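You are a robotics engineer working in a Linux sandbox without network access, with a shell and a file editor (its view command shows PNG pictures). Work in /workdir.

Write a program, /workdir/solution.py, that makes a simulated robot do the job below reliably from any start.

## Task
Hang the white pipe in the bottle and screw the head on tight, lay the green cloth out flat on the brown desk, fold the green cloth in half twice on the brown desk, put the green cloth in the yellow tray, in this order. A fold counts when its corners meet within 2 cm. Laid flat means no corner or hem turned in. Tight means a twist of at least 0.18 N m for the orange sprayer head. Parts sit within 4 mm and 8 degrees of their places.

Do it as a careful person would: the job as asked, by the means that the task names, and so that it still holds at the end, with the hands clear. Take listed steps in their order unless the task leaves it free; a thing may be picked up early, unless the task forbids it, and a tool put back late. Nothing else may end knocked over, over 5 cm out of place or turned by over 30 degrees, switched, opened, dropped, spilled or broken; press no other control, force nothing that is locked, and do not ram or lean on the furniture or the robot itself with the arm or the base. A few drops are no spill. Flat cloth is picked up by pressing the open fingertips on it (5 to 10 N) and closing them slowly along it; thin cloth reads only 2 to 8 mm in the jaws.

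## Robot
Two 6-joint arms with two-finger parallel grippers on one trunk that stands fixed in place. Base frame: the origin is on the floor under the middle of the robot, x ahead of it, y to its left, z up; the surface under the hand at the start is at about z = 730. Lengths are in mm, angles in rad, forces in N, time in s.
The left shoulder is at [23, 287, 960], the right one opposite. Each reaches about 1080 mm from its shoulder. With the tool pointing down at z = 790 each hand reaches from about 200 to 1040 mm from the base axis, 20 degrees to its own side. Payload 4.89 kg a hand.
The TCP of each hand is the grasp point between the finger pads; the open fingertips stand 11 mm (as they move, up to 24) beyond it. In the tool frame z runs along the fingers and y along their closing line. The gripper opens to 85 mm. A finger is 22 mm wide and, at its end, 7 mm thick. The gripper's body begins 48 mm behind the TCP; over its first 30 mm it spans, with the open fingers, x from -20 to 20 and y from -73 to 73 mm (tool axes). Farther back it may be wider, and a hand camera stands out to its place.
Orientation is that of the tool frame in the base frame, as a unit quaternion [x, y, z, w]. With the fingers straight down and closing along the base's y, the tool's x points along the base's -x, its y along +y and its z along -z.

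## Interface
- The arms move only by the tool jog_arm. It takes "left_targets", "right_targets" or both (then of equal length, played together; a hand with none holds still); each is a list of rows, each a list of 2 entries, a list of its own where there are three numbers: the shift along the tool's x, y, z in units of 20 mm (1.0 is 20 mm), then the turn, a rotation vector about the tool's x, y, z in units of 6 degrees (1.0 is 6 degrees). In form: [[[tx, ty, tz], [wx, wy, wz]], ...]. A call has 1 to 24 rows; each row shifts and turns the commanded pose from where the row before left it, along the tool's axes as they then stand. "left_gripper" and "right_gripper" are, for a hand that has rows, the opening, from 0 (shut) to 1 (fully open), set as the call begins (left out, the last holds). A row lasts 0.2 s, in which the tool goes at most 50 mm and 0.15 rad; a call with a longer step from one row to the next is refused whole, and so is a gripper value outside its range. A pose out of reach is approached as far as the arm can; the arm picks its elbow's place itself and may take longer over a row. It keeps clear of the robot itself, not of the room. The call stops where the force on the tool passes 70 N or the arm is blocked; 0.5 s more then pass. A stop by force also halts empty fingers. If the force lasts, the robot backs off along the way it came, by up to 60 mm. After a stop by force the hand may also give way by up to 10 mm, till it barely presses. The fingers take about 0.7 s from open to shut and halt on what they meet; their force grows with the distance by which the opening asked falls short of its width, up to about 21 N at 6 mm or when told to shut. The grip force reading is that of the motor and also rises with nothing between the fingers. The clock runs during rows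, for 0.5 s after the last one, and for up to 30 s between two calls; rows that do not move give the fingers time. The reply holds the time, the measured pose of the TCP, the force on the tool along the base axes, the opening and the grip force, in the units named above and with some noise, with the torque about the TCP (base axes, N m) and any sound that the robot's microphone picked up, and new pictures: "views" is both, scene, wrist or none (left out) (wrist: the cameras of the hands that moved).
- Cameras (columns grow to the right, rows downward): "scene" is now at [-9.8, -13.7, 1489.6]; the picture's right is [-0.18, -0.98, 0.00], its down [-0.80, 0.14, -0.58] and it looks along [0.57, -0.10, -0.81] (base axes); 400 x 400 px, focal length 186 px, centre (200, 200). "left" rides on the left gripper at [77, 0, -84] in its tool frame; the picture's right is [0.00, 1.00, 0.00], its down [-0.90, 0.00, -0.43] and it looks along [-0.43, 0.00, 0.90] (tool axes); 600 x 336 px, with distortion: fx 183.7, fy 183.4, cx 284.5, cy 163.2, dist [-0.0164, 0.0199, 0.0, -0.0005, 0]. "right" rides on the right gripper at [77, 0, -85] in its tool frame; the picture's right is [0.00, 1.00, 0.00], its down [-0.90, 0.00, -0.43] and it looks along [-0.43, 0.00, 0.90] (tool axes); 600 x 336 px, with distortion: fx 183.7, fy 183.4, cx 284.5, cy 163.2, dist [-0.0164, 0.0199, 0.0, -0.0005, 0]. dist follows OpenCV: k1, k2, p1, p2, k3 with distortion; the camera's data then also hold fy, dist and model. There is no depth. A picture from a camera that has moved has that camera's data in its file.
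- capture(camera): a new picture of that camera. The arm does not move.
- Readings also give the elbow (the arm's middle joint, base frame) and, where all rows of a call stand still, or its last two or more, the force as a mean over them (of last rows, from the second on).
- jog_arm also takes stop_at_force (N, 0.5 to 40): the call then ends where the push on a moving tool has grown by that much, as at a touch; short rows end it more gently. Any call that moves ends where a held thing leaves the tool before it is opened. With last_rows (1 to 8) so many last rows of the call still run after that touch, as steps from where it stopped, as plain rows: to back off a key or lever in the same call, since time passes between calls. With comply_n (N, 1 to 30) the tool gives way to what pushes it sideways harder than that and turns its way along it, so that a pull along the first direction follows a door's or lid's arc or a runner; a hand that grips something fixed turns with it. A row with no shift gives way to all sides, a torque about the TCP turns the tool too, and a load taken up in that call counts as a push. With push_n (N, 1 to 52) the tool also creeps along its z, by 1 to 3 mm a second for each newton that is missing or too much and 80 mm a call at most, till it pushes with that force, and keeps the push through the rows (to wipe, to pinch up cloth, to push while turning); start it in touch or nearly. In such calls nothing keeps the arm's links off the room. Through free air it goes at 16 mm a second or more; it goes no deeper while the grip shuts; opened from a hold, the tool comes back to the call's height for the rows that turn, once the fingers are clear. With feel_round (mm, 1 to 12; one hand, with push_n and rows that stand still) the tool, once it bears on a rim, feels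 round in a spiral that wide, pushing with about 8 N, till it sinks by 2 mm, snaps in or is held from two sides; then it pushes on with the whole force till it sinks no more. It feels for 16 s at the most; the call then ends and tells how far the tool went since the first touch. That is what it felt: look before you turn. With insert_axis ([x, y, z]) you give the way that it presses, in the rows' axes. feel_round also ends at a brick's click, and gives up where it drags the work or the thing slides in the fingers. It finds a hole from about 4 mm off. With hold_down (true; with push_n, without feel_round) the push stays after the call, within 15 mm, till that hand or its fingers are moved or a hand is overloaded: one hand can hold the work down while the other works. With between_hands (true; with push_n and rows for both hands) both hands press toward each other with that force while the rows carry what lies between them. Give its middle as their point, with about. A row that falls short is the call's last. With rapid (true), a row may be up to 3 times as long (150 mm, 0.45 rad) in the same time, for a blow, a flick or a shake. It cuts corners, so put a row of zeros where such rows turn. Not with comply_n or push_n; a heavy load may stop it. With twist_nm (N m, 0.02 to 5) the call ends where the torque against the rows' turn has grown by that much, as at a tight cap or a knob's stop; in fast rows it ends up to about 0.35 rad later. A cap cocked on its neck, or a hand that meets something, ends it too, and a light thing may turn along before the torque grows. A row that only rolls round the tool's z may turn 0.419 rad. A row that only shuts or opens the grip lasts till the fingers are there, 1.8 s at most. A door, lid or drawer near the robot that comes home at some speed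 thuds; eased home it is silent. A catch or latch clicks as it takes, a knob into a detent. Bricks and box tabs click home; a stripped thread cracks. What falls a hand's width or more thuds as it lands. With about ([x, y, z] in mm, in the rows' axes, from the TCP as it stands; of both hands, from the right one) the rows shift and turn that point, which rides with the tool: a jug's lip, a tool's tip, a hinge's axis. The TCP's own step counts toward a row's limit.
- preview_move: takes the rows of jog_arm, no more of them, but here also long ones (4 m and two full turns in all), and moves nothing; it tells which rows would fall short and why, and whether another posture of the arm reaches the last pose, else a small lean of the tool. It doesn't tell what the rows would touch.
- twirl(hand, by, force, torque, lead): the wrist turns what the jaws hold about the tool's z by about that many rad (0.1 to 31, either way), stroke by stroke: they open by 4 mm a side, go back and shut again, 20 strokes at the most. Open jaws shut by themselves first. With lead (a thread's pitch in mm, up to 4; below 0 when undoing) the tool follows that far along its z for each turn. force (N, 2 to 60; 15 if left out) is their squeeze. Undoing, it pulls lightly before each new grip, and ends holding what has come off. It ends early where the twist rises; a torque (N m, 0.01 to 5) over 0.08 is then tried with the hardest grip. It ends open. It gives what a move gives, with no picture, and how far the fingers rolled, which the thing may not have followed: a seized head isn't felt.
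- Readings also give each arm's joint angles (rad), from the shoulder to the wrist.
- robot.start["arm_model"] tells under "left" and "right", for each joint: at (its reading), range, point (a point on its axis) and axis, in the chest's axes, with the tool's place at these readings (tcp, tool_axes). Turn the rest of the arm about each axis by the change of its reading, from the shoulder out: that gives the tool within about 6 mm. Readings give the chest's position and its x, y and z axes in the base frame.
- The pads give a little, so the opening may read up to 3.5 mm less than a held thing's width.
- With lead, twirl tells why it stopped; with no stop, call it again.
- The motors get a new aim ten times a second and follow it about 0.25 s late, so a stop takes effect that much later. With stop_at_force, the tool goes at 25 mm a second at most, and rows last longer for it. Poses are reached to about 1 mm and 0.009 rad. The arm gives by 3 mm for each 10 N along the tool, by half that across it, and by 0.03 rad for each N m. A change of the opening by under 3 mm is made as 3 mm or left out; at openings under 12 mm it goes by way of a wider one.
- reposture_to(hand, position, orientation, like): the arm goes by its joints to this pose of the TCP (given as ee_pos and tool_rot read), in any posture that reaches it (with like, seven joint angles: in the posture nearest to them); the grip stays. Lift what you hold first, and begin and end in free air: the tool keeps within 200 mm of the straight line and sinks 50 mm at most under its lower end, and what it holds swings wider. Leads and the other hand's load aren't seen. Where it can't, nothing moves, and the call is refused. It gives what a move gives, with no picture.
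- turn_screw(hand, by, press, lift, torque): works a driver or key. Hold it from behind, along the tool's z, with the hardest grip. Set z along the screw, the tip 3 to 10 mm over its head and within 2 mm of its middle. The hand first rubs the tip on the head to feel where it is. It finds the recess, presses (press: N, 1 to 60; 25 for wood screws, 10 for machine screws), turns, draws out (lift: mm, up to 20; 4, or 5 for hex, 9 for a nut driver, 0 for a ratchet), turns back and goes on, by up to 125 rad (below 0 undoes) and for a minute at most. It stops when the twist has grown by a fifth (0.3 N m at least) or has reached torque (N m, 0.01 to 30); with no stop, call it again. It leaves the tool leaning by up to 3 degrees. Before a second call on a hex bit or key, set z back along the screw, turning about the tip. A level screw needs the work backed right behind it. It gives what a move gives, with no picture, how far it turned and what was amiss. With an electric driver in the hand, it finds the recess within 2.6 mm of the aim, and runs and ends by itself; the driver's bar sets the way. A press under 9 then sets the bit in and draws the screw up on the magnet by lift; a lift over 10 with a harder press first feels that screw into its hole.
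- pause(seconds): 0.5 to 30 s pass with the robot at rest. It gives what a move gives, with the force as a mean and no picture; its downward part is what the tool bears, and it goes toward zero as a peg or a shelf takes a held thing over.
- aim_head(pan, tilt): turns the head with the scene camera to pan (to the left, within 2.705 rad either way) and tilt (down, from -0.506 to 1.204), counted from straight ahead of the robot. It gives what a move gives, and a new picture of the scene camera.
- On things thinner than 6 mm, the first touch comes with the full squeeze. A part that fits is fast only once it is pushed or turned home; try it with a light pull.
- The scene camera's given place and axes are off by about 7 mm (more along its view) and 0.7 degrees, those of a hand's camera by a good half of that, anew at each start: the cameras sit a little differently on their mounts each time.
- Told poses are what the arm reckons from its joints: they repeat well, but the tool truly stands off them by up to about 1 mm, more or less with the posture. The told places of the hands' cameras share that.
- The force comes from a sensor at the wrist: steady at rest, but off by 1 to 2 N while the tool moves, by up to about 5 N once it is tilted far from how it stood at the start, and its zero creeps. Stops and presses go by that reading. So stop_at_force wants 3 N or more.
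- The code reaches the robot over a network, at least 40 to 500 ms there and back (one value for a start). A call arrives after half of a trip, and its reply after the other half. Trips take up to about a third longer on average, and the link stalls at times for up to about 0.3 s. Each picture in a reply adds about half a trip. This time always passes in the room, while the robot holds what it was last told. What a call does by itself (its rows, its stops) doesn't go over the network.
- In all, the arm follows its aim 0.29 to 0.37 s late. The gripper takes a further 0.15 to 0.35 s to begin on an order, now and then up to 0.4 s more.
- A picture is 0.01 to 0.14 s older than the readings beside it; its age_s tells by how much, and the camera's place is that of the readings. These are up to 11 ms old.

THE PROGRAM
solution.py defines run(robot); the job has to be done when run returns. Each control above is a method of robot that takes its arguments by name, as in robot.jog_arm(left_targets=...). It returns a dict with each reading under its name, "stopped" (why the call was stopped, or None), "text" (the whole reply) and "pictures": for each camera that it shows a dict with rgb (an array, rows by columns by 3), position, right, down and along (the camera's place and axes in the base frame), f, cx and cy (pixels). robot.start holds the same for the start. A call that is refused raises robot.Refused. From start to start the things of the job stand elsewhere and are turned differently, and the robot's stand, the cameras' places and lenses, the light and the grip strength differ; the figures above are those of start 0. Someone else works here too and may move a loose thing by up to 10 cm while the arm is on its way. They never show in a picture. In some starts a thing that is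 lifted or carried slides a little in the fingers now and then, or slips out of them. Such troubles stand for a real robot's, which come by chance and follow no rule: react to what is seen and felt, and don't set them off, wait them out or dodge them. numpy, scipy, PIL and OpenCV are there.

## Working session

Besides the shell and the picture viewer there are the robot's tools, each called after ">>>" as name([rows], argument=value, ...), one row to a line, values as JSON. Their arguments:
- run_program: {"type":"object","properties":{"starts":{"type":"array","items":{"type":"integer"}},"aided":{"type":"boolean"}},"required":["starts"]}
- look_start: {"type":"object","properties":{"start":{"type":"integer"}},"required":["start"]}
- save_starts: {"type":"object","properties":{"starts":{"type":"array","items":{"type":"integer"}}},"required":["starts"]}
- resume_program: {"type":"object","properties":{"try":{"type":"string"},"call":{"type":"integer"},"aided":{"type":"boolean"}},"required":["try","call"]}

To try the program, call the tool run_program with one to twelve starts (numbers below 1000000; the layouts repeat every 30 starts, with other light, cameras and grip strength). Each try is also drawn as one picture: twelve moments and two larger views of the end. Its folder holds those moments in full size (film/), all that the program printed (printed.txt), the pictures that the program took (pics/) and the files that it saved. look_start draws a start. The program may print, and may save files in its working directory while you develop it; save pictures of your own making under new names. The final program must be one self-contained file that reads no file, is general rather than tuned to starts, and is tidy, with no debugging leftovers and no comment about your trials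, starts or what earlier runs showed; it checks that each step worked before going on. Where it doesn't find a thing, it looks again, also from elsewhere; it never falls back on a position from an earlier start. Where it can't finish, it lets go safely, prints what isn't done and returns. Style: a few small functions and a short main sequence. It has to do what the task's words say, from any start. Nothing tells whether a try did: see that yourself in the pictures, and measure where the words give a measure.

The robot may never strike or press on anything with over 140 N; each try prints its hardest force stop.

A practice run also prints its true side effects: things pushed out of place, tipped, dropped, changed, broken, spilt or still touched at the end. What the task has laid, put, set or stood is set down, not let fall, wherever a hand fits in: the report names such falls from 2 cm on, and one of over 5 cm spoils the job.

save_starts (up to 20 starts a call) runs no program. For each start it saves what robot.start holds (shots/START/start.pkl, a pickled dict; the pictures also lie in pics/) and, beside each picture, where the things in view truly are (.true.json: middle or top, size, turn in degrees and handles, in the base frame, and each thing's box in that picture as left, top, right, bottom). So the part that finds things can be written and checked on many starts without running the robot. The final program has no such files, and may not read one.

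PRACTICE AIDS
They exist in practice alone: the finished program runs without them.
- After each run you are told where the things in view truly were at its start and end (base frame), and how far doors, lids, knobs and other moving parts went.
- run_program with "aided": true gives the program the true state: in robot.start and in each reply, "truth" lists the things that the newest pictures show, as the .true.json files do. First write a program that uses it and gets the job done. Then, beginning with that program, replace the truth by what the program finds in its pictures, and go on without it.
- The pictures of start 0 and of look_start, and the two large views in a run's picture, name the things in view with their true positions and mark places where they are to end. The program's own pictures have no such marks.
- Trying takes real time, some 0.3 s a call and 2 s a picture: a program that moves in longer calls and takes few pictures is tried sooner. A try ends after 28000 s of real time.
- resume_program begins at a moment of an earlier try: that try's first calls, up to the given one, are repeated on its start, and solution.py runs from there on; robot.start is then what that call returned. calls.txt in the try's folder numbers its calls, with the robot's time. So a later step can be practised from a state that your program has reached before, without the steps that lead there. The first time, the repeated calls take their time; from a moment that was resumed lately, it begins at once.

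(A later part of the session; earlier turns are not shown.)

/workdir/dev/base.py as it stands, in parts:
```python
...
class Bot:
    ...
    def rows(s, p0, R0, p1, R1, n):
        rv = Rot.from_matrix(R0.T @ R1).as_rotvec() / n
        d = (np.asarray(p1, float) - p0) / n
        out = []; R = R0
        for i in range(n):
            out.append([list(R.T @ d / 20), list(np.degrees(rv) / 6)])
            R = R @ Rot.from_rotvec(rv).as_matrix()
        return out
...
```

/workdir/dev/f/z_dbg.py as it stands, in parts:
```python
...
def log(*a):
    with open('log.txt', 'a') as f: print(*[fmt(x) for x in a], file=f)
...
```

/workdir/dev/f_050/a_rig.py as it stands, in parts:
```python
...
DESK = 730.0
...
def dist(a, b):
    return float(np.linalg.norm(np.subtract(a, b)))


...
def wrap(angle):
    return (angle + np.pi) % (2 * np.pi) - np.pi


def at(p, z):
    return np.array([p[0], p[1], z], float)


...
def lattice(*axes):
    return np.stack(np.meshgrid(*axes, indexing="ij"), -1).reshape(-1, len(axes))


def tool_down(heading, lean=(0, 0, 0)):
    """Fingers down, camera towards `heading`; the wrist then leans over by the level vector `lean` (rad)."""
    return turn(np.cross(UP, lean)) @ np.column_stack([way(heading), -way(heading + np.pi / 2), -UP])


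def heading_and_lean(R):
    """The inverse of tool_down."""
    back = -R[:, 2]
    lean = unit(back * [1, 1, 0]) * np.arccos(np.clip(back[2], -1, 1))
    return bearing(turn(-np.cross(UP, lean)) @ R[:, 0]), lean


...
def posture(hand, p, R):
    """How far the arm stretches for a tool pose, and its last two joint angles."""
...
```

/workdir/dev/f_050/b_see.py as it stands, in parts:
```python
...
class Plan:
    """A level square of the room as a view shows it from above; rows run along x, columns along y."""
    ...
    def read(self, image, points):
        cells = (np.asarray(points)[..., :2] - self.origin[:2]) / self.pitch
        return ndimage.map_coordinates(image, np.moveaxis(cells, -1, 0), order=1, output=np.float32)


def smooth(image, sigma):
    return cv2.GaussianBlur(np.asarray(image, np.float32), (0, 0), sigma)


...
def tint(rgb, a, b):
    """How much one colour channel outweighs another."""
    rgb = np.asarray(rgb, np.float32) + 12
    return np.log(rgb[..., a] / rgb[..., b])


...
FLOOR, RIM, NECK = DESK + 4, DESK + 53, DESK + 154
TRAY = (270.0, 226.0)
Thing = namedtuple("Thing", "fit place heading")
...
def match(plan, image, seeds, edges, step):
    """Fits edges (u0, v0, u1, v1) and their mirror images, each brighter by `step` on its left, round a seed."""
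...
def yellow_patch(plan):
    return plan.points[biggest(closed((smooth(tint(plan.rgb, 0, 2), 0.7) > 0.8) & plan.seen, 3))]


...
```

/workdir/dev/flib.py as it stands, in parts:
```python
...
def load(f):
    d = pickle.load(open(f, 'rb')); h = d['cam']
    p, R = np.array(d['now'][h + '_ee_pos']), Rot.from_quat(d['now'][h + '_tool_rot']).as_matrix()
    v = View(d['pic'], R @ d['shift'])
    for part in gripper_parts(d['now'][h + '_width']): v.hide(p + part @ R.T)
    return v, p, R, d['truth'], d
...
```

View /workdir/tmp/m.png

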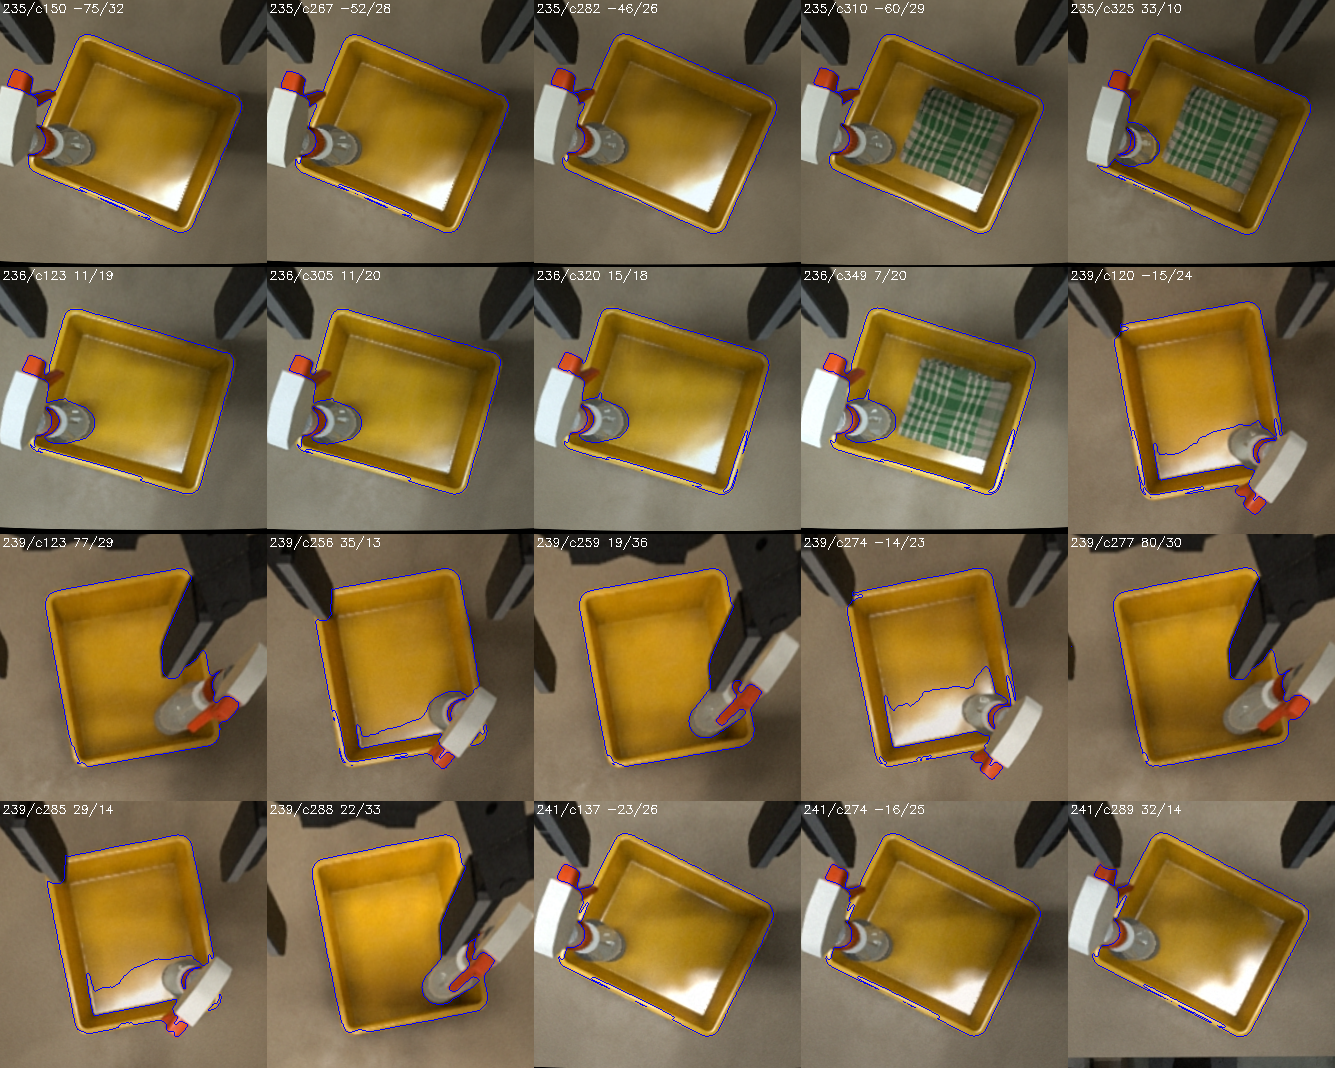

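```bash
cd /workdir/dev; cat > t_tray2.py <<'E'
exec(open('/workdir/dev/flib.py').read())
import time
D = pickle.load(open('/workdir/tmp/trays.pkl', 'rb'))
def find_tray2(view, around):
    plan = Plan(view, around, 340, RIM, 2.0)
    patch = yellow_patch(plan)
    if len(patch) < 500: return Thing(0, at(around, DESK), 0)
    middle = at(cv2.minAreaRect(patch[:, :2].astype(np.float32))[0], DESK)
    a, b = np.array(TRAY) / 2
    edges = [(-a, 0, -a, 15 - b), (15 - a, -b, 0, -b), (0, -b, a - 15, -b), (a, 15 - b, a, 0)]
    edges = [(-a, b - 15, -a, 15 - b), (15 - a, -b, a - 15, -b), (a, 15 - b, a, b - 15)]
    yellow = np.clip(smooth(tint(plan.rgb, 0, 2), 0.7), 0.5, 1.1)
    return match(plan, yellow, middle + lattice(*[np.arange(-36, 37, 6)] * 2, [0]), edges, 0.2)
R = []; t0 = time.time()
for f, c, a in D:
    v = load(f)[0]; th = find_tray2(v, c + [20, -30, 0])
    R.append((th.fit, dist(th.place, c), np.degrees(wrap(2 * (th.heading - a)) / 2)))
    if R[-1][0] < .5 or R[-1][1] > 6 or abs(R[-1][2]) > 2: print(f[14:], np.round(R[-1], 2).tolist())
R = np.array(R); print(len(R), (time.time() - t0) / len(R)); print(np.percentile(abs(R), [0, 5, 25, 50, 75, 95, 100], axis=0).round(2).T.tolist())
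E
python3 t_tray2.py
```

```text
049_start215/c136.pkl [0.41, 1.0, -0.18]
049_start215/c648.pkl [0.42, 0.89, -0.05]
049_start216/c129.pkl [0.43, 2.02, 0.05]
049_start216/c577.pkl [0.47, 1.96, 0.09]
049_start216/c594.pkl [0.47, 1.86, -0.13]
051_start245/c138.pkl [0.46, 3.0, 0.55]
051_start245/c260.pkl [0.47, 2.99, 0.49]
051_start245/c278.pkl [0.48, 2.26, 1.55]
051_start245/c310.pkl [0.47, 2.29, 0.98]
333 0.9551149910992688
[[0.41, 0.57, 0.71, 0.8, 0.88, 0.96, 1.0], [0.13, 0.31, 0.83, 1.42, 2.29, 3.85, 4.65], [0.0, 0.03, 0.14, 0.36, 0.65, 1.14, 1.63]]
```

```bash
cd /workdir/dev; python3 s.py 051 f | cut -c1-1100; python3 kh.py 051 234,242,244,241 2>&1 | cut -c1-220
```

```text
234: |#213 p2.5,3.2 S273 F0 6/7 F1 6/9 [137x307 g16] over18 23/-14 21/-6 err 2,-2 -1,-1 s 23/-14 21/-6 > 28/-1 22/1 w2.9 bite20 arc max22 2/-4/4 -2/-1/2 -1/3/24 1/2/18 t35 F2 max8 1/-2/3 -4/0/1 1/2/8 2/0/6 t15 P max9 1/-2/3 -4/0/1 2/1/8 1/0/7 t15 [138x128 g8] 88:-1/0 83:127/-1 K1/1 moved max9 t15 over-287 h3.14 -1,1 run11 moved max19 t14 over27 h1.07 1,0 t95/4 rim 14 [-65.0, 251.0] t93/4 moved max19 t14 over26 h1.08 0,-1 s 30/-7 21/-14 29/3 31/2 > 30/15 24/11 28/18 29/17 w4.3 slant0 V1 air max16 t448 down max16 t63 T max31 6/9/10 10/11/5 -7/-13/13 -9/-8/12 t23 [130x149 g12] t93/4 rim 14 [116.0, -374.0] t82/7 END max32 t23 t635
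235: |#225 p2.9,2.9 S282 F0 1/8 F1 8/13 [138x310 g17] over16 11/-13 19/-2 err 2,2 -3,1 s 11/-13 19/-2 > 19/-4 19/0 w2.3 bite16 arc max31 2/-2/9 3/0/1 -10/0/29 3/2/18 t33 F2 max17 0/-3/2 0/1/1 -3/1/18 2/0/12 t18 P max17 0/-2/2 1/0/1 -3/1/18 2/0/12 t18 [138x126 g8] 88:0/-1 83:128/-2 K3/1 moved max17 t18 over-290 h3.11 -2,4 run18 moved max27 t15 over27 h1.05 5,-1 t-53/28 t92/2 rim 14 [-36.0, 247.0] t-46/27 t91/3 moved max27 t15 over27 h1.06 5,-1 s 30/-7 26/-12 28/15 32/7 > 30/15 29/14 22/28 27/24 w4.4 slant0 V1 air max12 t454 down max12 t66 T max23 6/0/7 7/1/5 -7/-3/22 -6/2/23 t23 [136x137 g13] t-60/30 t86/1 rim 14 [207.0, -329.0] t33/10 t93/2 END max22 t23 t694
236: |#262 p2.4,2.9 S274 F0 4/5 F1 4/9 [140x314 g8] over20 20/-9 23/-1 err -1,0 0,-3 s 20/-9 23/-1 > 23/-1 23/-2 w2.4 bite17 arc max25 -5/-5/5 -8/-3/3 6/7/20 8/1/18 t33 F2 max18 -6/-3/3 -9/-1/2 7/4/4 8/0/3 t19 P max18 -6/-2/3 -9/0/2 7/4/4 8/0/3 t19 [141x126 g7] 87:-9/3 79:119/0 K-6/-1 moved max18 t19 over-299 h3.12 -2,-6 run24 moved max17 t20 over25 h1.06 -3,0 t12/20 t91/4 rim 13.90 [-48.0, 254.0] t13/19 t90/3 moved max17 t20 over26 h1.04 -3,1 s 24/0 20/-1 25/2 29/1 > 23/13 20/10 24/15 29/15 w3.6 slant0 V1 air max19 t447 down max20 t64 T max19 1/-7/6 2/-9/5 -4/6/10 1/9/8 t26 [142x131 g16] t6/21 t87/2 rim 13.90 [154.0, -375.0] t90/3 END max19 t26 t779
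237: |#205 p2.4,2.8 S282 F0 2/4 F1 3/13 [138x312 g15] over18 13/-12 20/0 err 0,2 -1,0 s 13/-12 20/0 > 21/-4 20/1 w2.4 bite16 arc max33 -1/-7/3 -1/-3/1 -3/4/33 6/5/23 t36 F2 max16 -5/-3/3 -6/0/1 5/3/12 6/0/9 t19 P max16 -5/-3/3 -6/0/1 5/3/12 6/-1/6 t19 [136x126 g7] 87:-14/0 83:116/-4 K-9/0 moved max16 t19 over-303 h3.14 -2,-4 run31 moved max21 t19 over29 h1.06 -2,2 t85/6 rim 14 [8.0, 252.0] t90/4 moved max21 t19 over28 h1.05 -4,0 s 26/-6 23/-6 28/10 32/6 > 27/12 24/10 26/21 30/16 w4.0 slant0 V0 air max19 t449 down max20 t56 T max20 -7/2/7 -8/1/5 10/1/14 5/-4/12 t24 [139x129 g15] t96/4 rim 14 [79.0, -355.0] t96/3 END max20 t24 t596
238: |#220 p2.3,2.3 S282 F0 5/8 F1 6/14 [140x312 g10] over18 21/-9 22/5 err 1,-4 -1,-1 s 21/-9 22/5 > 25/1 21/7 w2.7 bite15 arc max27 -5/-5/6 -8/-1/2 3/3/27 10/4/9 t35 F2 max19 -7/-4/3 -10/0/1 8/2/5 8/0/1 t19 P max18 -7/-3/3 -9/0/1 8/2/4 8/0/1 t19 [136x127 g8] 88:-12/3 84:116/2 K-9/4 moved max18 t19 over-304 h3.14 0,-4 run33 moved max18 t19 over27 h1.04 -4,0 t97/1 rim 14.10 [-67.0, 250.0] t96/2 moved max18 t19 over27 h1.05 -4,0 s 27/1 22/0 30/3 29/-5 > 26/13 21/10 29/15 31/13 w3.4 slant-0.30 V0 air max18 t450 down max19 t56 T max21 2/-8/11 4/-9/11 -6/8/10 0/8/5 t41 [141x129 g11] t96/1 rim 14.10 [98.0, -279.0] t97/0 END max21 t40 t689
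239: |#214 p2.8,2.8 S282 F0 2/3 F1 3/13 [140x311 g11] over16 14/-12 18/1 err 4,0 0,-2 s 14/-12 18/1 > 21/-4 19/2 w2.4 bite13 arc max17 0/-2/3 0/0/1 0/0/18 1/1/14 t36 F2 max9 -1/-1/3 -1/1/1 1/0/9 0/0/8 t18 P max8 -1/0/2 -1/2/1 1/0/8 0/0/6 t18 [138x128 g7] 85:-1/-6 82:128/-3 K0/-4 moved max8 t18 over-291 h3.05 -3,0 run23 moved max13 t16 over27 h1.04 1,-1 t34/14 t19/37 t97/1 rim 14 [-66.0, 249.0] t-15/24 t79/31 HIT#278 HIT#279 rim 47.20 [20.0, 22.0] t28/15 t24/33 t95/1 moved max13 t16 over25 h1.04 0,-3 s 28/-4 26/-5 31/7 31/5 > 28/14 25/12 29/20 29/18 w4.0 slant0 V0 air max9 t450 HIT#307 down max9 t182 T max21 -8/0/12 -4/-9/16 5/5/5 6/3/9 t47 [68x136 g34] t99/1 rim 14 [220.0, -228.0] t97/1 END max21 t46 t793
240: |#202 p2.9,2.3 S282 F0 3/9 F1 10/15 [138x315 g10] over18 11/-13 17/1 err 3,2 -3,0 s 11/-13 17/1 > 18/-4 17/1 w2.3 bite13 arc max26 1/-1/8 1/2/1 -6/0/26 2/0/16 t29 F2 max15 0/-2/2 0/3/1 0/0/16 1/-2/10 t16 P max15 0/-1/2 0/3/1 0/1/16 1/-2/10 t16 [138x128 g7] 88:-1/-2 83:128/0 K1/-3 moved max15 t16 over-293 h3.10 -5,2 run19 moved max19 t15 over23 h1.04 4,-1 t93/1 rim 14 [-65.0, 241.0] t96/1 moved max19 t15 over24 h1.03 4,0 s 26/-2 22/-4 24/15 29/9 > 26/13 22/11 20/25 25/21 w4.0 slant-0.14 V1 air max8 t446 down max8 t63 T max13 1/0/7 1/1/5 -4/-2/16 1/0/12 t32 [140x129 g14] t96/1 rim 14 [68.0, -308.0] t95/1 END max13 t31 t650
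241: |#232 p3.0,2.2 S282 F0 5/11 F1 9/11 [140x312 g10] over18 21/-9 19/0 err 0,-2 -3,-2 s 21/-9 19/0 > 24/2 19/1 w2.2 bite15 arc max20 -1/-5/7 -3/-1/1 1/5/20 3/2/16 t31 F2 max9 -2/-3/4 -3/0/1 3/2/7 2/0/6 t16 P max9 -2/-3/4 -3/0/1 3/2/7 2/0/5 t16 [139x126 g7] 89:-3/2 83:127/3 K0/2 moved max9 t16 over-293 h3.12 -2,0 run19 moved max20 t17 over27 h1.07 0,1 t-17/25 t95/2 rim 14.10 [-29.0, 251.0] t35/14 t93/3 moved max20 t17 over27 h1.08 2,1 s 29/-1 20/-14 27/4 29/2 > 28/14 24/10 27/16 28/15 w4.1 slant0 V1 air max9 t450 down max9 t65 T max12 2/-3/9 2/-4/5 -5/3/11 0/3/9 t24 [139x130 g9] t25/16 t91/3 rim 14.10 [113.0, -291.0] t-20/24 t94/1 END max13 t24 t668
242: |#215 p2.9,2.3 S282 F0 3/6 F1 3/7 [138x307 g14] over16 16/-4 20/-9 err 1,-3 1,0 s 16/-4 20/-9 > 18/4 23/-1 w2.3 bite18 arc max19 1/1/12 -2/3/19 0/-2/1 2/-1/2 t30 F2 max9 1/1/4 0/1/10 -1/-1/1 1/0/2 t14 P max9 1/1/4 0/1/10 -1/-1/1 1/0/2 t14 [137x127 g7] 89:0/-4 82:129/-5 K2/-3 moved max9 t14 over-290 h3.14 -2,3 run13 moved max14 t14 over27 h1.07 3,0 t90/1 rim 14 [-64.0, 249.0] t90/1 moved max14 t14 over28 h1.08 5,0 s 29/0 28/7 28/-7 29/-5 > 27/16 26/19 28/13 29/15 w3.9 slant0 V1 air max13 t446 down max13 t65 T max20 -6/-6/12 -3/-7/13 5/8/6 3/6/7 t20 [128x148 g9] t89/2 rim 14 [-4.0, -214.0] t89/0 END max20 t20 t646
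243: |#196 p2.4,2.9 S274 F0 9/25 F1 11/25 [138x308 g14] over16 23/-5 15/2 err 0,-4 -11,-8 s 23/-5 15/2 > 24/4 15/2 w2.4 bite18 arc max28 6/-4/11 -12/10/1 4/-1/21 2/-3/16 t30 F2 max26 5/-3/8 -13/12/1 5/-3/10 2/-5/9 t15 P max26 6/-3/7 -13/12/1 5/-3/9 2/-4/9 t15 [138x127 g6] 89:0/0 84:130/0 K3/1 moved max26 t15 over-288 h3.12 -5,-1 run13 moved max26 t15 over27 h1.07 1,3 t88/0 rim 13.90 [-66.0, 249.0] t90/1 moved max26 t15 over26 h1.07 1,2 s 30/1 9/-13 29/3 29/2 > 27/18 6/5 27/20 27/18 w4.3 slant0 V0 air max23 t446 down max24 t54 T max19 1/1/16 7/4/5 -7/-4/15 -1/0/17 t21 [127x141 g9] t90/1 rim 13.90 [160.0, -310.0] t88/1 END max19 t21 t640
244: |#219 p2.8,2.8 S282 F0 9/10 F1 8/13 [137x313 g10] over16 23/-9 18/3 err 0,-4 0,-4 s 23/-9 18/3 > 27/0 18/3 w2.4 bite11 arc max30 -4/-3/2 -11/-3/1 7/3/24 8/2/14 t32 F2 max24 -5/-2/2 -12/-1/1 10/2/7 7/0/3 t20 P max24 -5/-2/2 -12/-1/1 10/2/7 7/0/2 t20 [140x128 g7] 88:-11/0 84:118/-3 K-8/-1 moved max24 t20 over-306 h3.14 -1,-7 run31 moved max25 t21 over23 h1.07 -7,0 t95/3 rim 14 [-66.0, 247.0] t95/2 moved max25 t21 over24 h1.07 -6,0 s 23/-2 19/-3 27/7 28/1 > 23/11 19/8 26/14 28/12 w3.2 slant0 V0 air max31 t448 down max31 t51 T max37 6/2/6 18/0/5 -18/-4/6 -6/2/8 t37 [132x150 g26] t95/1 rim 14 [220.0, -114.0] t97/2 END max37 t36 t714
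245: |#212 p2.9,2.3 S282 F0 4/5 F1 5/12 [137x309 g16] over16 17/-10 19/2 err 1,-1 0,-1 s 17/-10 19/2 > 22/-2 20/3 w2.3 bite16 arc max22 -3/-5/2 -6/0/1 3/2/21 6/4/17 t35 F2 max15 -4/-3/3 -7/1/1 4/0/10 6/0/8 t20 P max14 -3/-2/3 -6/2/1 4/0/9 6/0/7 t20 [139x127 g10] 88:-10/-2 81:119/-2 K-6/0 moved max14 t20 over-300 h3.12 0,-3 run30 moved max17 t21 over27 h1.01 0,0 t13/20 t-4/26 t98/4 rim 14 [-63.0, 250.0] t14/18 t-3/25 t93/1 moved max17 t21 over28 h0.99 -1,0 s 28/-6 22/-5 31/8 33/6 > 28/14 22/11 29/20 31/19 w4.0 slant0 V0 air max17 t450 down max17 t59 T max15 3/7/7 1/7/5 0/-8/10 -5/-6/8 t27 [131x141 g14] t12/18 t-2/26 t91/1 rim 14 [240.0, -247.0] t8/20 t-8/26 t12/20 t96/2 END max16 t27 t682
== 234
   #250 shove<corners_ov   49 164 -22|   51 154 -29|   47 164 -12|   49 165 -13| z15 w79.9 top 14
   #277 clamp<put_in_tra    0  12 -21|    1   6 -25|   -1  11 -18|   -1  12 -19| z36 w56.2 top 20
   #278 grip<clamp<put_i    0   0   0|    2  -5  -3|   -2  -4   0|    0   0   0| z37 w4.3 top 38
   #279 put_in_tray<put_    0   0   0|    2  -2  -4|   -2   2  -5|   -1   2   0| z423 w4.3 top 423
   #280 put_in_tray<put_    0   2   0|   -3   5  -5|    3  -6  -5|    2  -4   0| z447 w4.3 top 447
   #281 put_in_tray<put_    3   0   0|    8   1  -4|   -8   0  -5|   -6   0   0| z448 w4.0 top 448
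   #283 put_in_tray<put_    4   0  -1|    8   0  -5|   -7  -1  -5|   -6   0   0| z199 w4.0 top 199
   #284 put_in_tray<put_    4   0  -1|    8  -3  -4|   -8  -4  -2|   -7  -1   0| z63 w4.0 top 63
   #285 unclamp<put_in_t   18  26 -61|   22  26 -67|   -5  13 -59|   -4  18 -60| z72 w24.1 top 23
   #286 withdraw<unclamp   18  26 -53|   22  26 -58|   -5  13 -50|   -4  18 -51| z109 w24.1 top 23
== 241
Traceback (most recent call last):
  File "/workdir/dev/kh.py", line 16, in <module>
    o1=np.array([-.29,.957,0]); o2=rows[j+1][3]-rows[j][3]; o2[2]=0; o2/=np.linalg.norm(o2)
                                   ~~~~^^^^^
IndexError: list index out of range
```

```bash
cd /workdir/dev; cat kh.py; grep -n -A3 -E 'clamp<fold_across|fold_across' ../runs/051_start244/log.txt | cut -c1-260 | head -70
```

```text
#!/usr/bin/env python3
"""kh.py run starts: corners relative to the left TCP from the K clamp on: (along the camera side, outward from the tip, up)"""
import sys,glob,re,json,numpy as np
for r in sorted(glob.glob(f'/workdir/runs/{sys.argv[1]}_start*'), key=lambda r: int(r.split('start')[1])):
    s=r.split('start')[1]
    if len(sys.argv)>2 and s not in sys.argv[2].split(','): continue
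    last=''; print('==',s); rows=[]; yaw=0
    for l in open(r+'/log.txt'):
        if l.startswith('#'): last=l
        m=re.search(r'cloth (\[\[.*?\]\]) ([\d.]+) top (\d+)',l)
        if m and l.strip().startswith('=') and re.search('put_in_tray',last):
            K=np.array(json.loads(m.group(1)),float); h=re.search(r' l (\[[^\]]*\]) (F\[.*?\]) \S+ (w\S+)',last)
            if h: rows.append((last.split()[0],last.split()[2][:16],K,np.array(json.loads(h.group(1))),h.group(3),m.group(3)))
    i=[k for k,x in enumerate(rows) if x[1].startswith('grip<clamp')][0]
    j=[k for k,x in enumerate(rows) if x[1].startswith('unclamp')][0]
    o1=np.array([-.29,.957,0]); o2=rows[j+1][3]-rows[j][3]; o2[2]=0; o2/=np.linalg.norm(o2)
    for k,(n,w,K,p,wd,top) in enumerate(rows):
        if k<i-2: continue
        o=o1 if k<=i else o2; c=np.cross(o,[0,0,1]); ref=p if k<=j else rows[j-1][3]
        print('  ',n,w.ljust(16),' '.join('%4d%4d%4d|'%((q-ref)@c,(q-ref)@o,(q-ref)[2]) for q in K),'z%d'%(p[2]-730),wd,'top',int(top)-730)
398:#235 t534 clamp<fold_across<put_away_cloth {'left_gripper': 0.66} l [521.0, 667.2, 837.6] F[0, 2, 4] Tz0.03 w56.4 g0
399:#236 t536 settle<clamp<fold_across  l [520.5, 669.4, 737.7] F[0, 1, 4] Tz0.07 w56.4 g0
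400:#237 t537 settle<clamp<fold_across  l [520.9, 668.3, 736.6] F[0, 1, 4] Tz0.00 w56.4 g0
401:#238 t540 clamp<fold_across<put_away_cloth {'stop_at_force': 5} l [520.1, 618.7, 737.9] F[1, 1, 4] Tz-0.06 w56.4 g0
402-! s 23/-9 18/3
403:#239 t542 clamp<fold_across<put_away_cloth {'stop_at_force': 8} l [521.5, 619.1, 766.0] F[1, 1, 4] Tz-0.09 w56.4 g0
404-      = cloth [[452, 307, 733], [451, 315, 731], [456, 631, 730], [451, 622, 733]] 0.51 top 742
405-! > 27/0 18/3
406:#240 t544 grip<clamp<fold_across {'left_gripper': 0.0} l [521.5, 619.1, 765.9] F[1, 1, 4] Tz-0.13 w2.4 g37
407-      = cloth [[452, 307, 733], [451, 315, 731], [466, 628, 736], [457, 620, 741]] 0.50 top 767
408-! w2.4
409-! bite11
410:#241 t550 fold_across<put_away_cloth  l [522.2, 344.1, 831.0] F[1, 0, 0] Tz0.04 w2.4 g37
411-      = cloth [[452, 308, 732], [451, 316, 731], [458, 336, 822], [456, 329, 806]] 0.25 top 827
412:#242 t552 fold_across<put_away_cloth  l [521.8, 305.9, 763.3] F[1, 1, 0] Tz0.06 w2.4 g37
413-      = cloth [[451, 311, 732], [451, 318, 731], [458, 300, 754], [457, 299, 744]] 0.26 top 762
414-! arc max30 -4/-3/2 -11/-3/1 7/3/24 8/2/14 t32
415:#243 t554 unclamp<fold_across<put_away_cloth {'left_gripper': 0.28} l [521.7, 306.3, 771.6] F[1, 0, -3] Tz0.07 w23.7 g0
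416-      = cloth [[450, 311, 732], [451, 318, 731], [457, 295, 746], [455, 298, 741]] 0.27 top 759
417:#244 t556 withdraw<unclamp<fold_across  l [521.9, 276.5, 811.4] F[1, 0, -2] Tz0.07 w23.7 g0
418-      = cloth [[450, 311, 732], [451, 318, 731], [455, 295, 737], [453, 298, 733]] 0.28 top 750
419-! F2 max24 -5/-2/2 -12/-1/1 10/2/7 7/0/3 t20
420:#245 t559 touch_down<press<fold_across {'left_gripper': 0.0} l [471.4, 324.8, 777.3] F[1, 1, 0] Tz0.02 w0.0 g30
421:#246 t562 touch_down<press<fold_across {'stop_at_force': 4} l [471.9, 324.8, 758.7] F[0, 1, 4] Tz0.02 w0.0 g30 stopped in row 7 (left hand): the force on the tool changed by as much as was asked; the commanded pose now lies on the row's line, as far along 
422-      = cloth [[451, 311, 732], [451, 318, 731], [456, 295, 736], [454, 297, 731]] 0.27 top 750
423:#247 t563 press<fold_across<put_away_cloth  l [472.2, 325.2, 758.0] F[-2, 1, 12] Tz0.02 w0.0 g30
424-      = cloth [[451, 311, 732], [451, 318, 731], [456, 295, 735], [454, 297, 731]] 0.27 top 750
425:#248 t564 press<fold_across<put_away_cloth  l [471.6, 324.8, 815.4] F[0, 0, 0] Tz0.00 w0.0 g30
426-      = cloth [[450, 311, 732], [451, 318, 731], [455, 295, 737], [453, 298, 732]] 0.28 top 750
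427:#249 t566 survey<fold_across<put_away_cloth {'left_gripper': 1.0} l [561.0, 356.6, 861.8] F[0, 0, 0] Tz-0.01 w85.3 g0
428:#250 capture left survey<fold_across<put_away_cloth
429-! P max24 -5/-2/2 -12/-1/1 10/2/7 7/0/2 t20
430-! [140x128 g7] 88:-11/0 84:118/-3 K-8/-1
431-! moved max24 t20
```

```bash
cd /workdir/dev; cat > f2.py <<'E'
#!/usr/bin/env python3
"""f2.py run: y of the strip's corners and the hand through the second fold"""
import sys,glob,re,json,numpy as np
for r in sorted(glob.glob(f'/workdir/runs/{sys.argv[1]}_start*'), key=lambda r: int(r.split('start')[1])):
    s=r.split('start')[1]; rows=[]; K=None
    for l in open(r+'/log.txt'):
        if l.startswith('#'):
            h=re.search(r' l (\[[^\]]*\])',l); rows.append([l, np.array(json.loads(h.group(1))) if h else None, K])
        m=re.search(r'cloth (\[\[.*?\]\]) ([\d.]+) top (\d+)',l)
        if m and l.strip().startswith('='): K=np.array(json.loads(m.group(1)),float); rows[-1][2]=K
    I=[k for k,x in enumerate(rows) if 'grip<clamp<fold_across' in x[0]]
    for i in I:
        K0=rows[i-2][2]; o=np.argsort(K0[:,1]); lo,hi=o[:2],o[2:]
        y0=K0[lo,1].mean()
        j=next((k for k in range(i,len(rows)) if 'unclamp<fold' in rows[k][0]),None)
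        if j is None: continue
        f=lambda K,ix: '%4.0f/%2.0f'%(K[ix,1].mean()-y0,K[ix,2].mean()-730)
        print(s,'len',f(K0,hi),'lift',f(rows[i-1][2],hi),'grip',f(rows[i][2],hi),'hand %4.0f'%(rows[i][1][1]-y0),'| end hand %3.0f'%(rows[j-1][1][1]-y0),'top',f(rows[j-1][2],hi),'bot',f(rows[j-1][2],lo),'| open',f(rows[j][2],hi),'| free',f(rows[j+1][2],hi),'bot',f(rows[j+1][2],lo))
E
python3 f2.py 051; python3 f2.py 050
```

```text
234 len  310/-10 lift  314/ 0 grip  311/ 5 hand  303 | end hand   9 top    1/21 bot    1/ 3 | open   -2/14 | free   -2/ 7 bot    1/ 2
235 len  310/-8 lift  314/-2 grip  307/-2 hand  309 | end hand   7 top    6/24 bot    0/ 5 | open    2/17 | free    1/15 bot    0/ 2
236 len  312/-5 lift  313/-2 grip  312/ 0 hand  305 | end hand   3 top   -9/19 bot    6/ 4 | open  -10/16 | free  -10/ 4 bot    6/ 2
237 len  310/-6 lift  314/-2 grip  310/-0 hand  307 | end hand   4 top   -4/28 bot    0/ 2 | open  -10/19 | free  -12/10 bot    0/ 2
238 len  315/-2 lift  316/ 4 grip  316/ 8 hand  308 | end hand   2 top  -10/18 bot    3/ 4 | open  -14/10 | free  -14/ 3 bot    3/ 2
239 len  306/-6 lift  310/-1 grip  308/ 1 hand  306 | end hand  -4 top   -2/16 bot    0/ 2 | open   -2/10 | free   -2/ 8 bot    0/ 2
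240 len  310/-6 lift  314/-2 grip  309/-2 hand  311 | end hand   2 top    4/21 bot    1/ 4 | open    2/17 | free    0/13 bot    1/ 2
241 len  312/-4 lift  314/ 2 grip  311/ 7 hand  307 | end hand   1 top   -4/18 bot    0/ 4 | open   -6/14 | free   -6/ 6 bot    0/ 2
242 len  312/-6 lift  314/ 2 grip  312/ 4 hand  308 | end hand   9 top    2/16 bot    0/ 2 | open   -0/10 | free   -0/ 7 bot    0/ 2
243 len  302/-2 lift  303/ 3 grip  302/ 7 hand  298 | end hand  -2 top   -6/18 bot    1/ 6 | open   -7/14 | free   -7/10 bot    1/ 4
244 len  314/-3 lift  316/ 2 grip  313/ 8 hand  308 | end hand  -5 top  -12/19 bot    4/ 2 | open  -14/14 | free  -14/ 5 bot    4/ 2
245 len  310/-4 lift  314/ 0 grip  311/ 1 hand  307 | end hand   3 top   -9/19 bot    0/ 2 | open  -12/12 | free  -12/ 9 bot    0/ 2
222 len  310/ 0 lift  310/ 0 grip  310/ 4 hand  321 | end hand   5 top    1/20 bot    0/ 6 | open   -2/12 | free   -2/12 bot   -0/ 4
223 len  308/-6 lift  308/-6 grip  312/-1 hand  318 | end hand   6 top    2/26 bot   -1/ 2 | open   -3/18 | free   -5/ 8 bot   -0/ 2
224 len  314/-6 lift  314/-6 grip  316/-2 hand  318 | end hand   8 top    2/21 bot    0/ 4 | open    0/16 | free   -0/12 bot    0/ 4
225 len  299/-5 lift  299/-5 grip  302/ 8 hand  314 | end hand   2 top   10/21 bot   -1/ 1 | open    6/16 | free    6/17 bot   -2/ 1
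226 len  310/-8 lift  310/-8 grip  315/-2 hand  318 | end hand   2 top  -10/21 bot    2/ 4 | open  -12/17 | free  -14/10 bot    2/ 4
227 len  315/ 2 lift  315/ 2 grip  315/ 3 hand  325 | end hand   1 top   -4/14 bot    2/ 6 | open   -4/10 | free   -4/ 8 bot    2/ 5
228 len  308/ 2 lift  308/ 2 grip  308/ 5 hand  322 | end hand  -3 top   -2/ 8 bot    0/ 2 | open   -2/ 8 | free   -4/ 6 bot    0/ 2
229 len  312/-6 lift  312/-6 grip  314/-2 hand  322 | end hand   1 top   -0/18 bot    0/ 2 | open   -2/14 | free   -2/12 bot    0/ 2
230 len  314/-2 lift  314/-2 grip  316/ 2 hand  320 | end hand   9 top    1/14 bot    1/ 2 | open    0/13 | free    0/ 8 bot    1/ 2
231 len  316/ 1 lift  316/ 1 grip  316/ 2 hand  322 | end hand  -0 top   -5/16 bot    2/ 4 | open   -6/ 9 | free   -4/ 6 bot    2/ 2
233 len  314/-4 lift  314/-4 grip  314/ 1 hand  318 | end hand   9 top   -0/24 bot    0/ 4 | open   -4/18 | free   -4/ 6 bot   -0/ 3
```

```bash
cd /workdir/dev; cat > kc.py <<'E'
#!/usr/bin/env python3
"""kc.py run: from the K clamp on, per call: the offset between the halves' corners (level, up), their distance from the TCP, the jaws' width"""
import sys,glob,re,json,numpy as np
for r in sorted(glob.glob(f'/workdir/runs/{sys.argv[1]}_start*'), key=lambda r: int(r.split('start')[1])):
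    s=r.split('start')[1]; rows=[]; K=None
    for l in open(r+'/log.txt'):
        if l.startswith('#'):
            h=re.search(r' l (\[[^\]]*\]) F\[.*?\] \S+ w(\S+)',l); rows.append([l, np.array(json.loads(h.group(1))) if h else None, K, h and h.group(2)])
        m=re.search(r'cloth (\[\[.*?\]\]) ([\d.]+) top (\d+)',l)
        if m and l.strip().startswith('='): K=np.array(json.loads(m.group(1)),float); rows[-1][2]=K
    for i in [k for k,x in enumerate(rows) if 'grip<clamp<put_in' in x[0]]:
        out=[]
        for l,p,K,w in rows[i-2:i+14]:
            if p is None: continue
            d=K[2:].mean(0)-K[:2].mean(0); a=max(np.linalg.norm(K[0]-K[1]),np.linalg.norm(K[2]-K[3]))
            out.append('%s %2.0f/%2.0f(%2.0f)%s'%(l.split()[2][:2],np.hypot(*d[:2]),abs(d[2]),a,' z%.0f w%s'%((K.mean(0)-p)[2],w) if float(w)<9 else ''))
            if 'withdraw' in l: break
        print(s,' | '.join(out))
E
python3 kc.py 051
```

```text
234 cl  5/13(12) | cl  3/ 4( 8) | gr  3/ 2( 7) z-1 w4.3 | pu  5/ 0( 6) z-3 w4.3 | pu 10/ 0( 6) z-3 w4.3 | pu 14/ 0( 6) z-3 w4.0 | pu 14/ 0( 5) z-3 w4.0 | pu 14/ 2( 6) z-3 w4.0 | un 27/ 4( 7) | wi 27/ 5( 7)
235 cl  2/20(10) | cl  5/12( 8) | gr 10/ 1( 3) z-1 w4.4 | pu  4/11( 2) z-3 w4.0 | pu  4/12( 2) z-3 w4.0 | pu  5/11( 2) z-3 w4.0 | pu 10/ 6( 2) z-2 w4.0 | un 14/16( 6) | wi 14/16( 6)
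236 cl 16/ 2( 4) | cl 16/ 4( 5) | gr 16/ 4( 5) z-2 w3.6 | pu 14/ 9( 6) z-6 w3.6 | pu 14/ 9( 6) z-7 w3.6 | pu 15/ 9( 6) z-7 w3.6 | pu 15/ 8( 6) z-7 w3.6 | pu 16/ 8( 5) z-5 w3.1 | un 17/ 4( 6) | wi 17/ 4( 6)
237 cl 13/14( 6) | cl 11/ 8( 7) | gr 12/ 4( 5) z-2 w4.0 | pu 11/ 6( 4) z-3 w4.0 | pu 15/ 6( 7) z-3 w4.0 | pu 15/ 6( 6) z-4 w4.0 | pu 15/ 6( 6) z-3 w4.0 | un 15/ 7( 7) | wi 15/ 7( 7)
238 cl 16/ 2( 9) | cl 18/ 2( 6) | gr 18/ 4( 4) z-2 w3.4 | pu 14/10( 4) z-5 w4.2 | pu 14/10( 4) z-5 w4.2 | pu 14/10( 4) z-5 w4.2 | pu 16/ 9( 3) z-5 w3.4 | un 26/34( 6) | wi 19/ 4( 8)
239 cl  4/10( 2) | cl  3/ 6( 4) | gr  3/ 3( 3) z0 w4.0 | pu  2/ 2( 3) z-2 w4.0 | pu  7/ 2( 4) z-2 w4.0 | pu  6/ 2( 3) z-1 w4.0 | pu  7/ 1( 4) z-2 w4.0 | pu  7/ 0( 3) z-2 w4.0 | un 16/ 7(11) | wi 16/ 7(11)
240 cl  3/15( 8) | cl  2/11( 6) | gr  3/ 1( 7) z-2 w4.0 | pu  1/ 4( 9) z-6 w4.0 | pu  2/ 3( 8) z-6 w4.0 | pu  3/ 3( 8) z-6 w4.0 | pu  4/ 0( 8) z-5 w4.0 | un  4/ 8( 8) | wi  4/ 8( 8)
241 cl  8/10(16) | cl  6/ 4( 6) | gr  6/ 3( 5) z-0 w4.1 | pu  6/ 1( 4) z-2 w4.1 | pu  8/ 1( 4) z-2 w4.1 | pu  8/ 1( 4) z-2 w4.1 | pu  8/ 2( 4) z-2 w4.1 | un  9/ 3( 6) | wi  9/ 3( 6)
242 cl  0/10( 8) | cl  2/ 4( 4) | gr  2/ 2( 4) z-0 w3.9 | pu  2/ 4( 4) z-1 w3.9 | pu  9/ 4( 4) z-1 w3.9 | pu 11/ 3( 5) z-1 w3.9 | pu 11/ 2( 5) z-2 w3.9 | pu 11/ 1( 5) z-1 w3.9 | un 17/ 6( 3) | wi 17/ 6( 3)
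243 cl 10/ 8(26) | cl 11/ 8(26) | gr 10/ 5(24) z-2 w4.3 | pu  2/ 8(23) z-8 w4.0 | pu  2/10(23) z-8 w4.0 | pu  6/10(22) z-8 w4.0 | pu  6/10(23) z-8 w4.0 | pu  7/10(22) z-7 w4.0 | un 14/20(43) | wi 10/ 6(13)
244 cl 19/ 6( 7) | cl 18/ 4( 8) | gr 18/ 4( 8) z-3 w3.2 | pu 15/10( 7) z-9 w3.6 | pu 18/10(10) z-9 w3.2 | pu 20/11(15) z-9 w2.8 | pu 20/10(15) z-10 w2.8 | pu 20/ 9(15) z-8 w2.8 | un 25/ 2(14) | wi 25/ 2(14)
245 cl 11/12( 6) | cl 10/ 7( 7) | gr  9/ 4( 7) z-0 w4.0 | pu  8/ 5( 5) z-1 w4.0 | pu 14/ 5( 5) z-1 w4.0 | pu 15/ 6( 5) z-2 w4.0 | pu 15/ 6( 5) z-1 w4.0 | pu 15/ 6( 5) z-2 w4.0 | un 16/10( 4) | wi 15/ 3( 6)
```

```bash
cd /workdir/dev; cat > t_roll.py <<'E'
exec(open('/workdir/dev/flib.py').read())
import re
for r in sorted(glob.glob('/workdir/runs/051_start*')):
    for f in sorted(glob.glob(r + '/c*.pkl')):
        d = pickle.load(open(f, 'rb'))
        if d['who'].startswith('put_in_tray'):
            v, p, R, T, d = load(f)
            R0 = tool_down(0.265); p0 = np.array([520, 450, 1000.])
            h1 = heading_and_lean(R)[0]
            roll = posture('left', p0, R0).roll - posture('left', p, R).roll
            tot = roll + wrap(h1 - .265 - roll)
            K = np.array(T['green cloth']['own_corners']) if 'green cloth' in T else None
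            print(r[-3:], 'heading %.2f total turn %.2f wrist %.2f -> %.2f' % (h1, tot, posture('left', p0, R0).roll, posture('left', p, R).roll), ((K - p) @ R).round().astype(int).tolist() if K is not None else '')
E
python3 t_roll.py
```

```text
234 heading 0.52 total turn -6.03 wrist -3.05 -> 2.03 [[4, 0, 1], [8, -1, 6], [-8, 1, 6], [-7, 0, 1]]
235 heading -1.20 total turn -1.46 wrist -3.05 -> -2.65 [[-3, -1, -3], [-5, -1, -3], [-7, 1, 9], [-8, 1, 8]]
236 heading -1.09 total turn -1.36 wrist -3.05 -> -2.75 [[9, 0, 10], [11, -1, 12], [-7, 1, 4], [-3, -1, 0]]
237 heading 2.97 total turn -3.58 wrist -3.05 -> -0.30 [[13, 0, 6], [11, -1, 7], [-6, 0, 2], [0, 0, 0]]
238 heading -0.97 total turn -1.23 wrist -3.05 -> -2.86 [[9, -1, 9], [11, -1, 10], [-5, 0, 1], [-3, -1, -2]]
239 heading 2.55 total turn -4.00 wrist -3.05 -> -0.11 [[6, 0, 2], [4, -1, 3], [-4, 2, 1], [0, 1, 0]]
240 heading -0.95 total turn -1.22 wrist -3.05 -> -2.88 [[-2, 0, 3], [-5, -1, 5], [-5, 1, 11], [-6, 1, 3]]
241 heading -1.26 total turn -1.53 wrist -3.05 -> -2.58 [[1, 0, 1], [1, -1, 4], [-8, 2, 3], [-5, 0, 0]]
242 heading 0.46 total turn -6.09 wrist -3.05 -> 2.08 [[-12, 0, 1], [-10, 1, 5], [2, -1, 0], [-3, -1, 0]]
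243 heading 0.05 total turn -6.50 wrist -3.05 -> 2.44 [[-2, -1, 2], [2, -2, 24], [-9, 0, 4], [-1, 0, 3]]
244 heading 0.14 total turn -6.41 wrist -3.05 -> 2.37 [[16, 0, 13], [20, 0, 17], [-9, 1, 5], [5, 0, 3]]
245 heading 1.24 total turn -5.31 wrist -3.05 -> 1.38 [[12, -1, 1], [10, -2, 5], [-5, 1, 1], [-2, 0, -3]]
```

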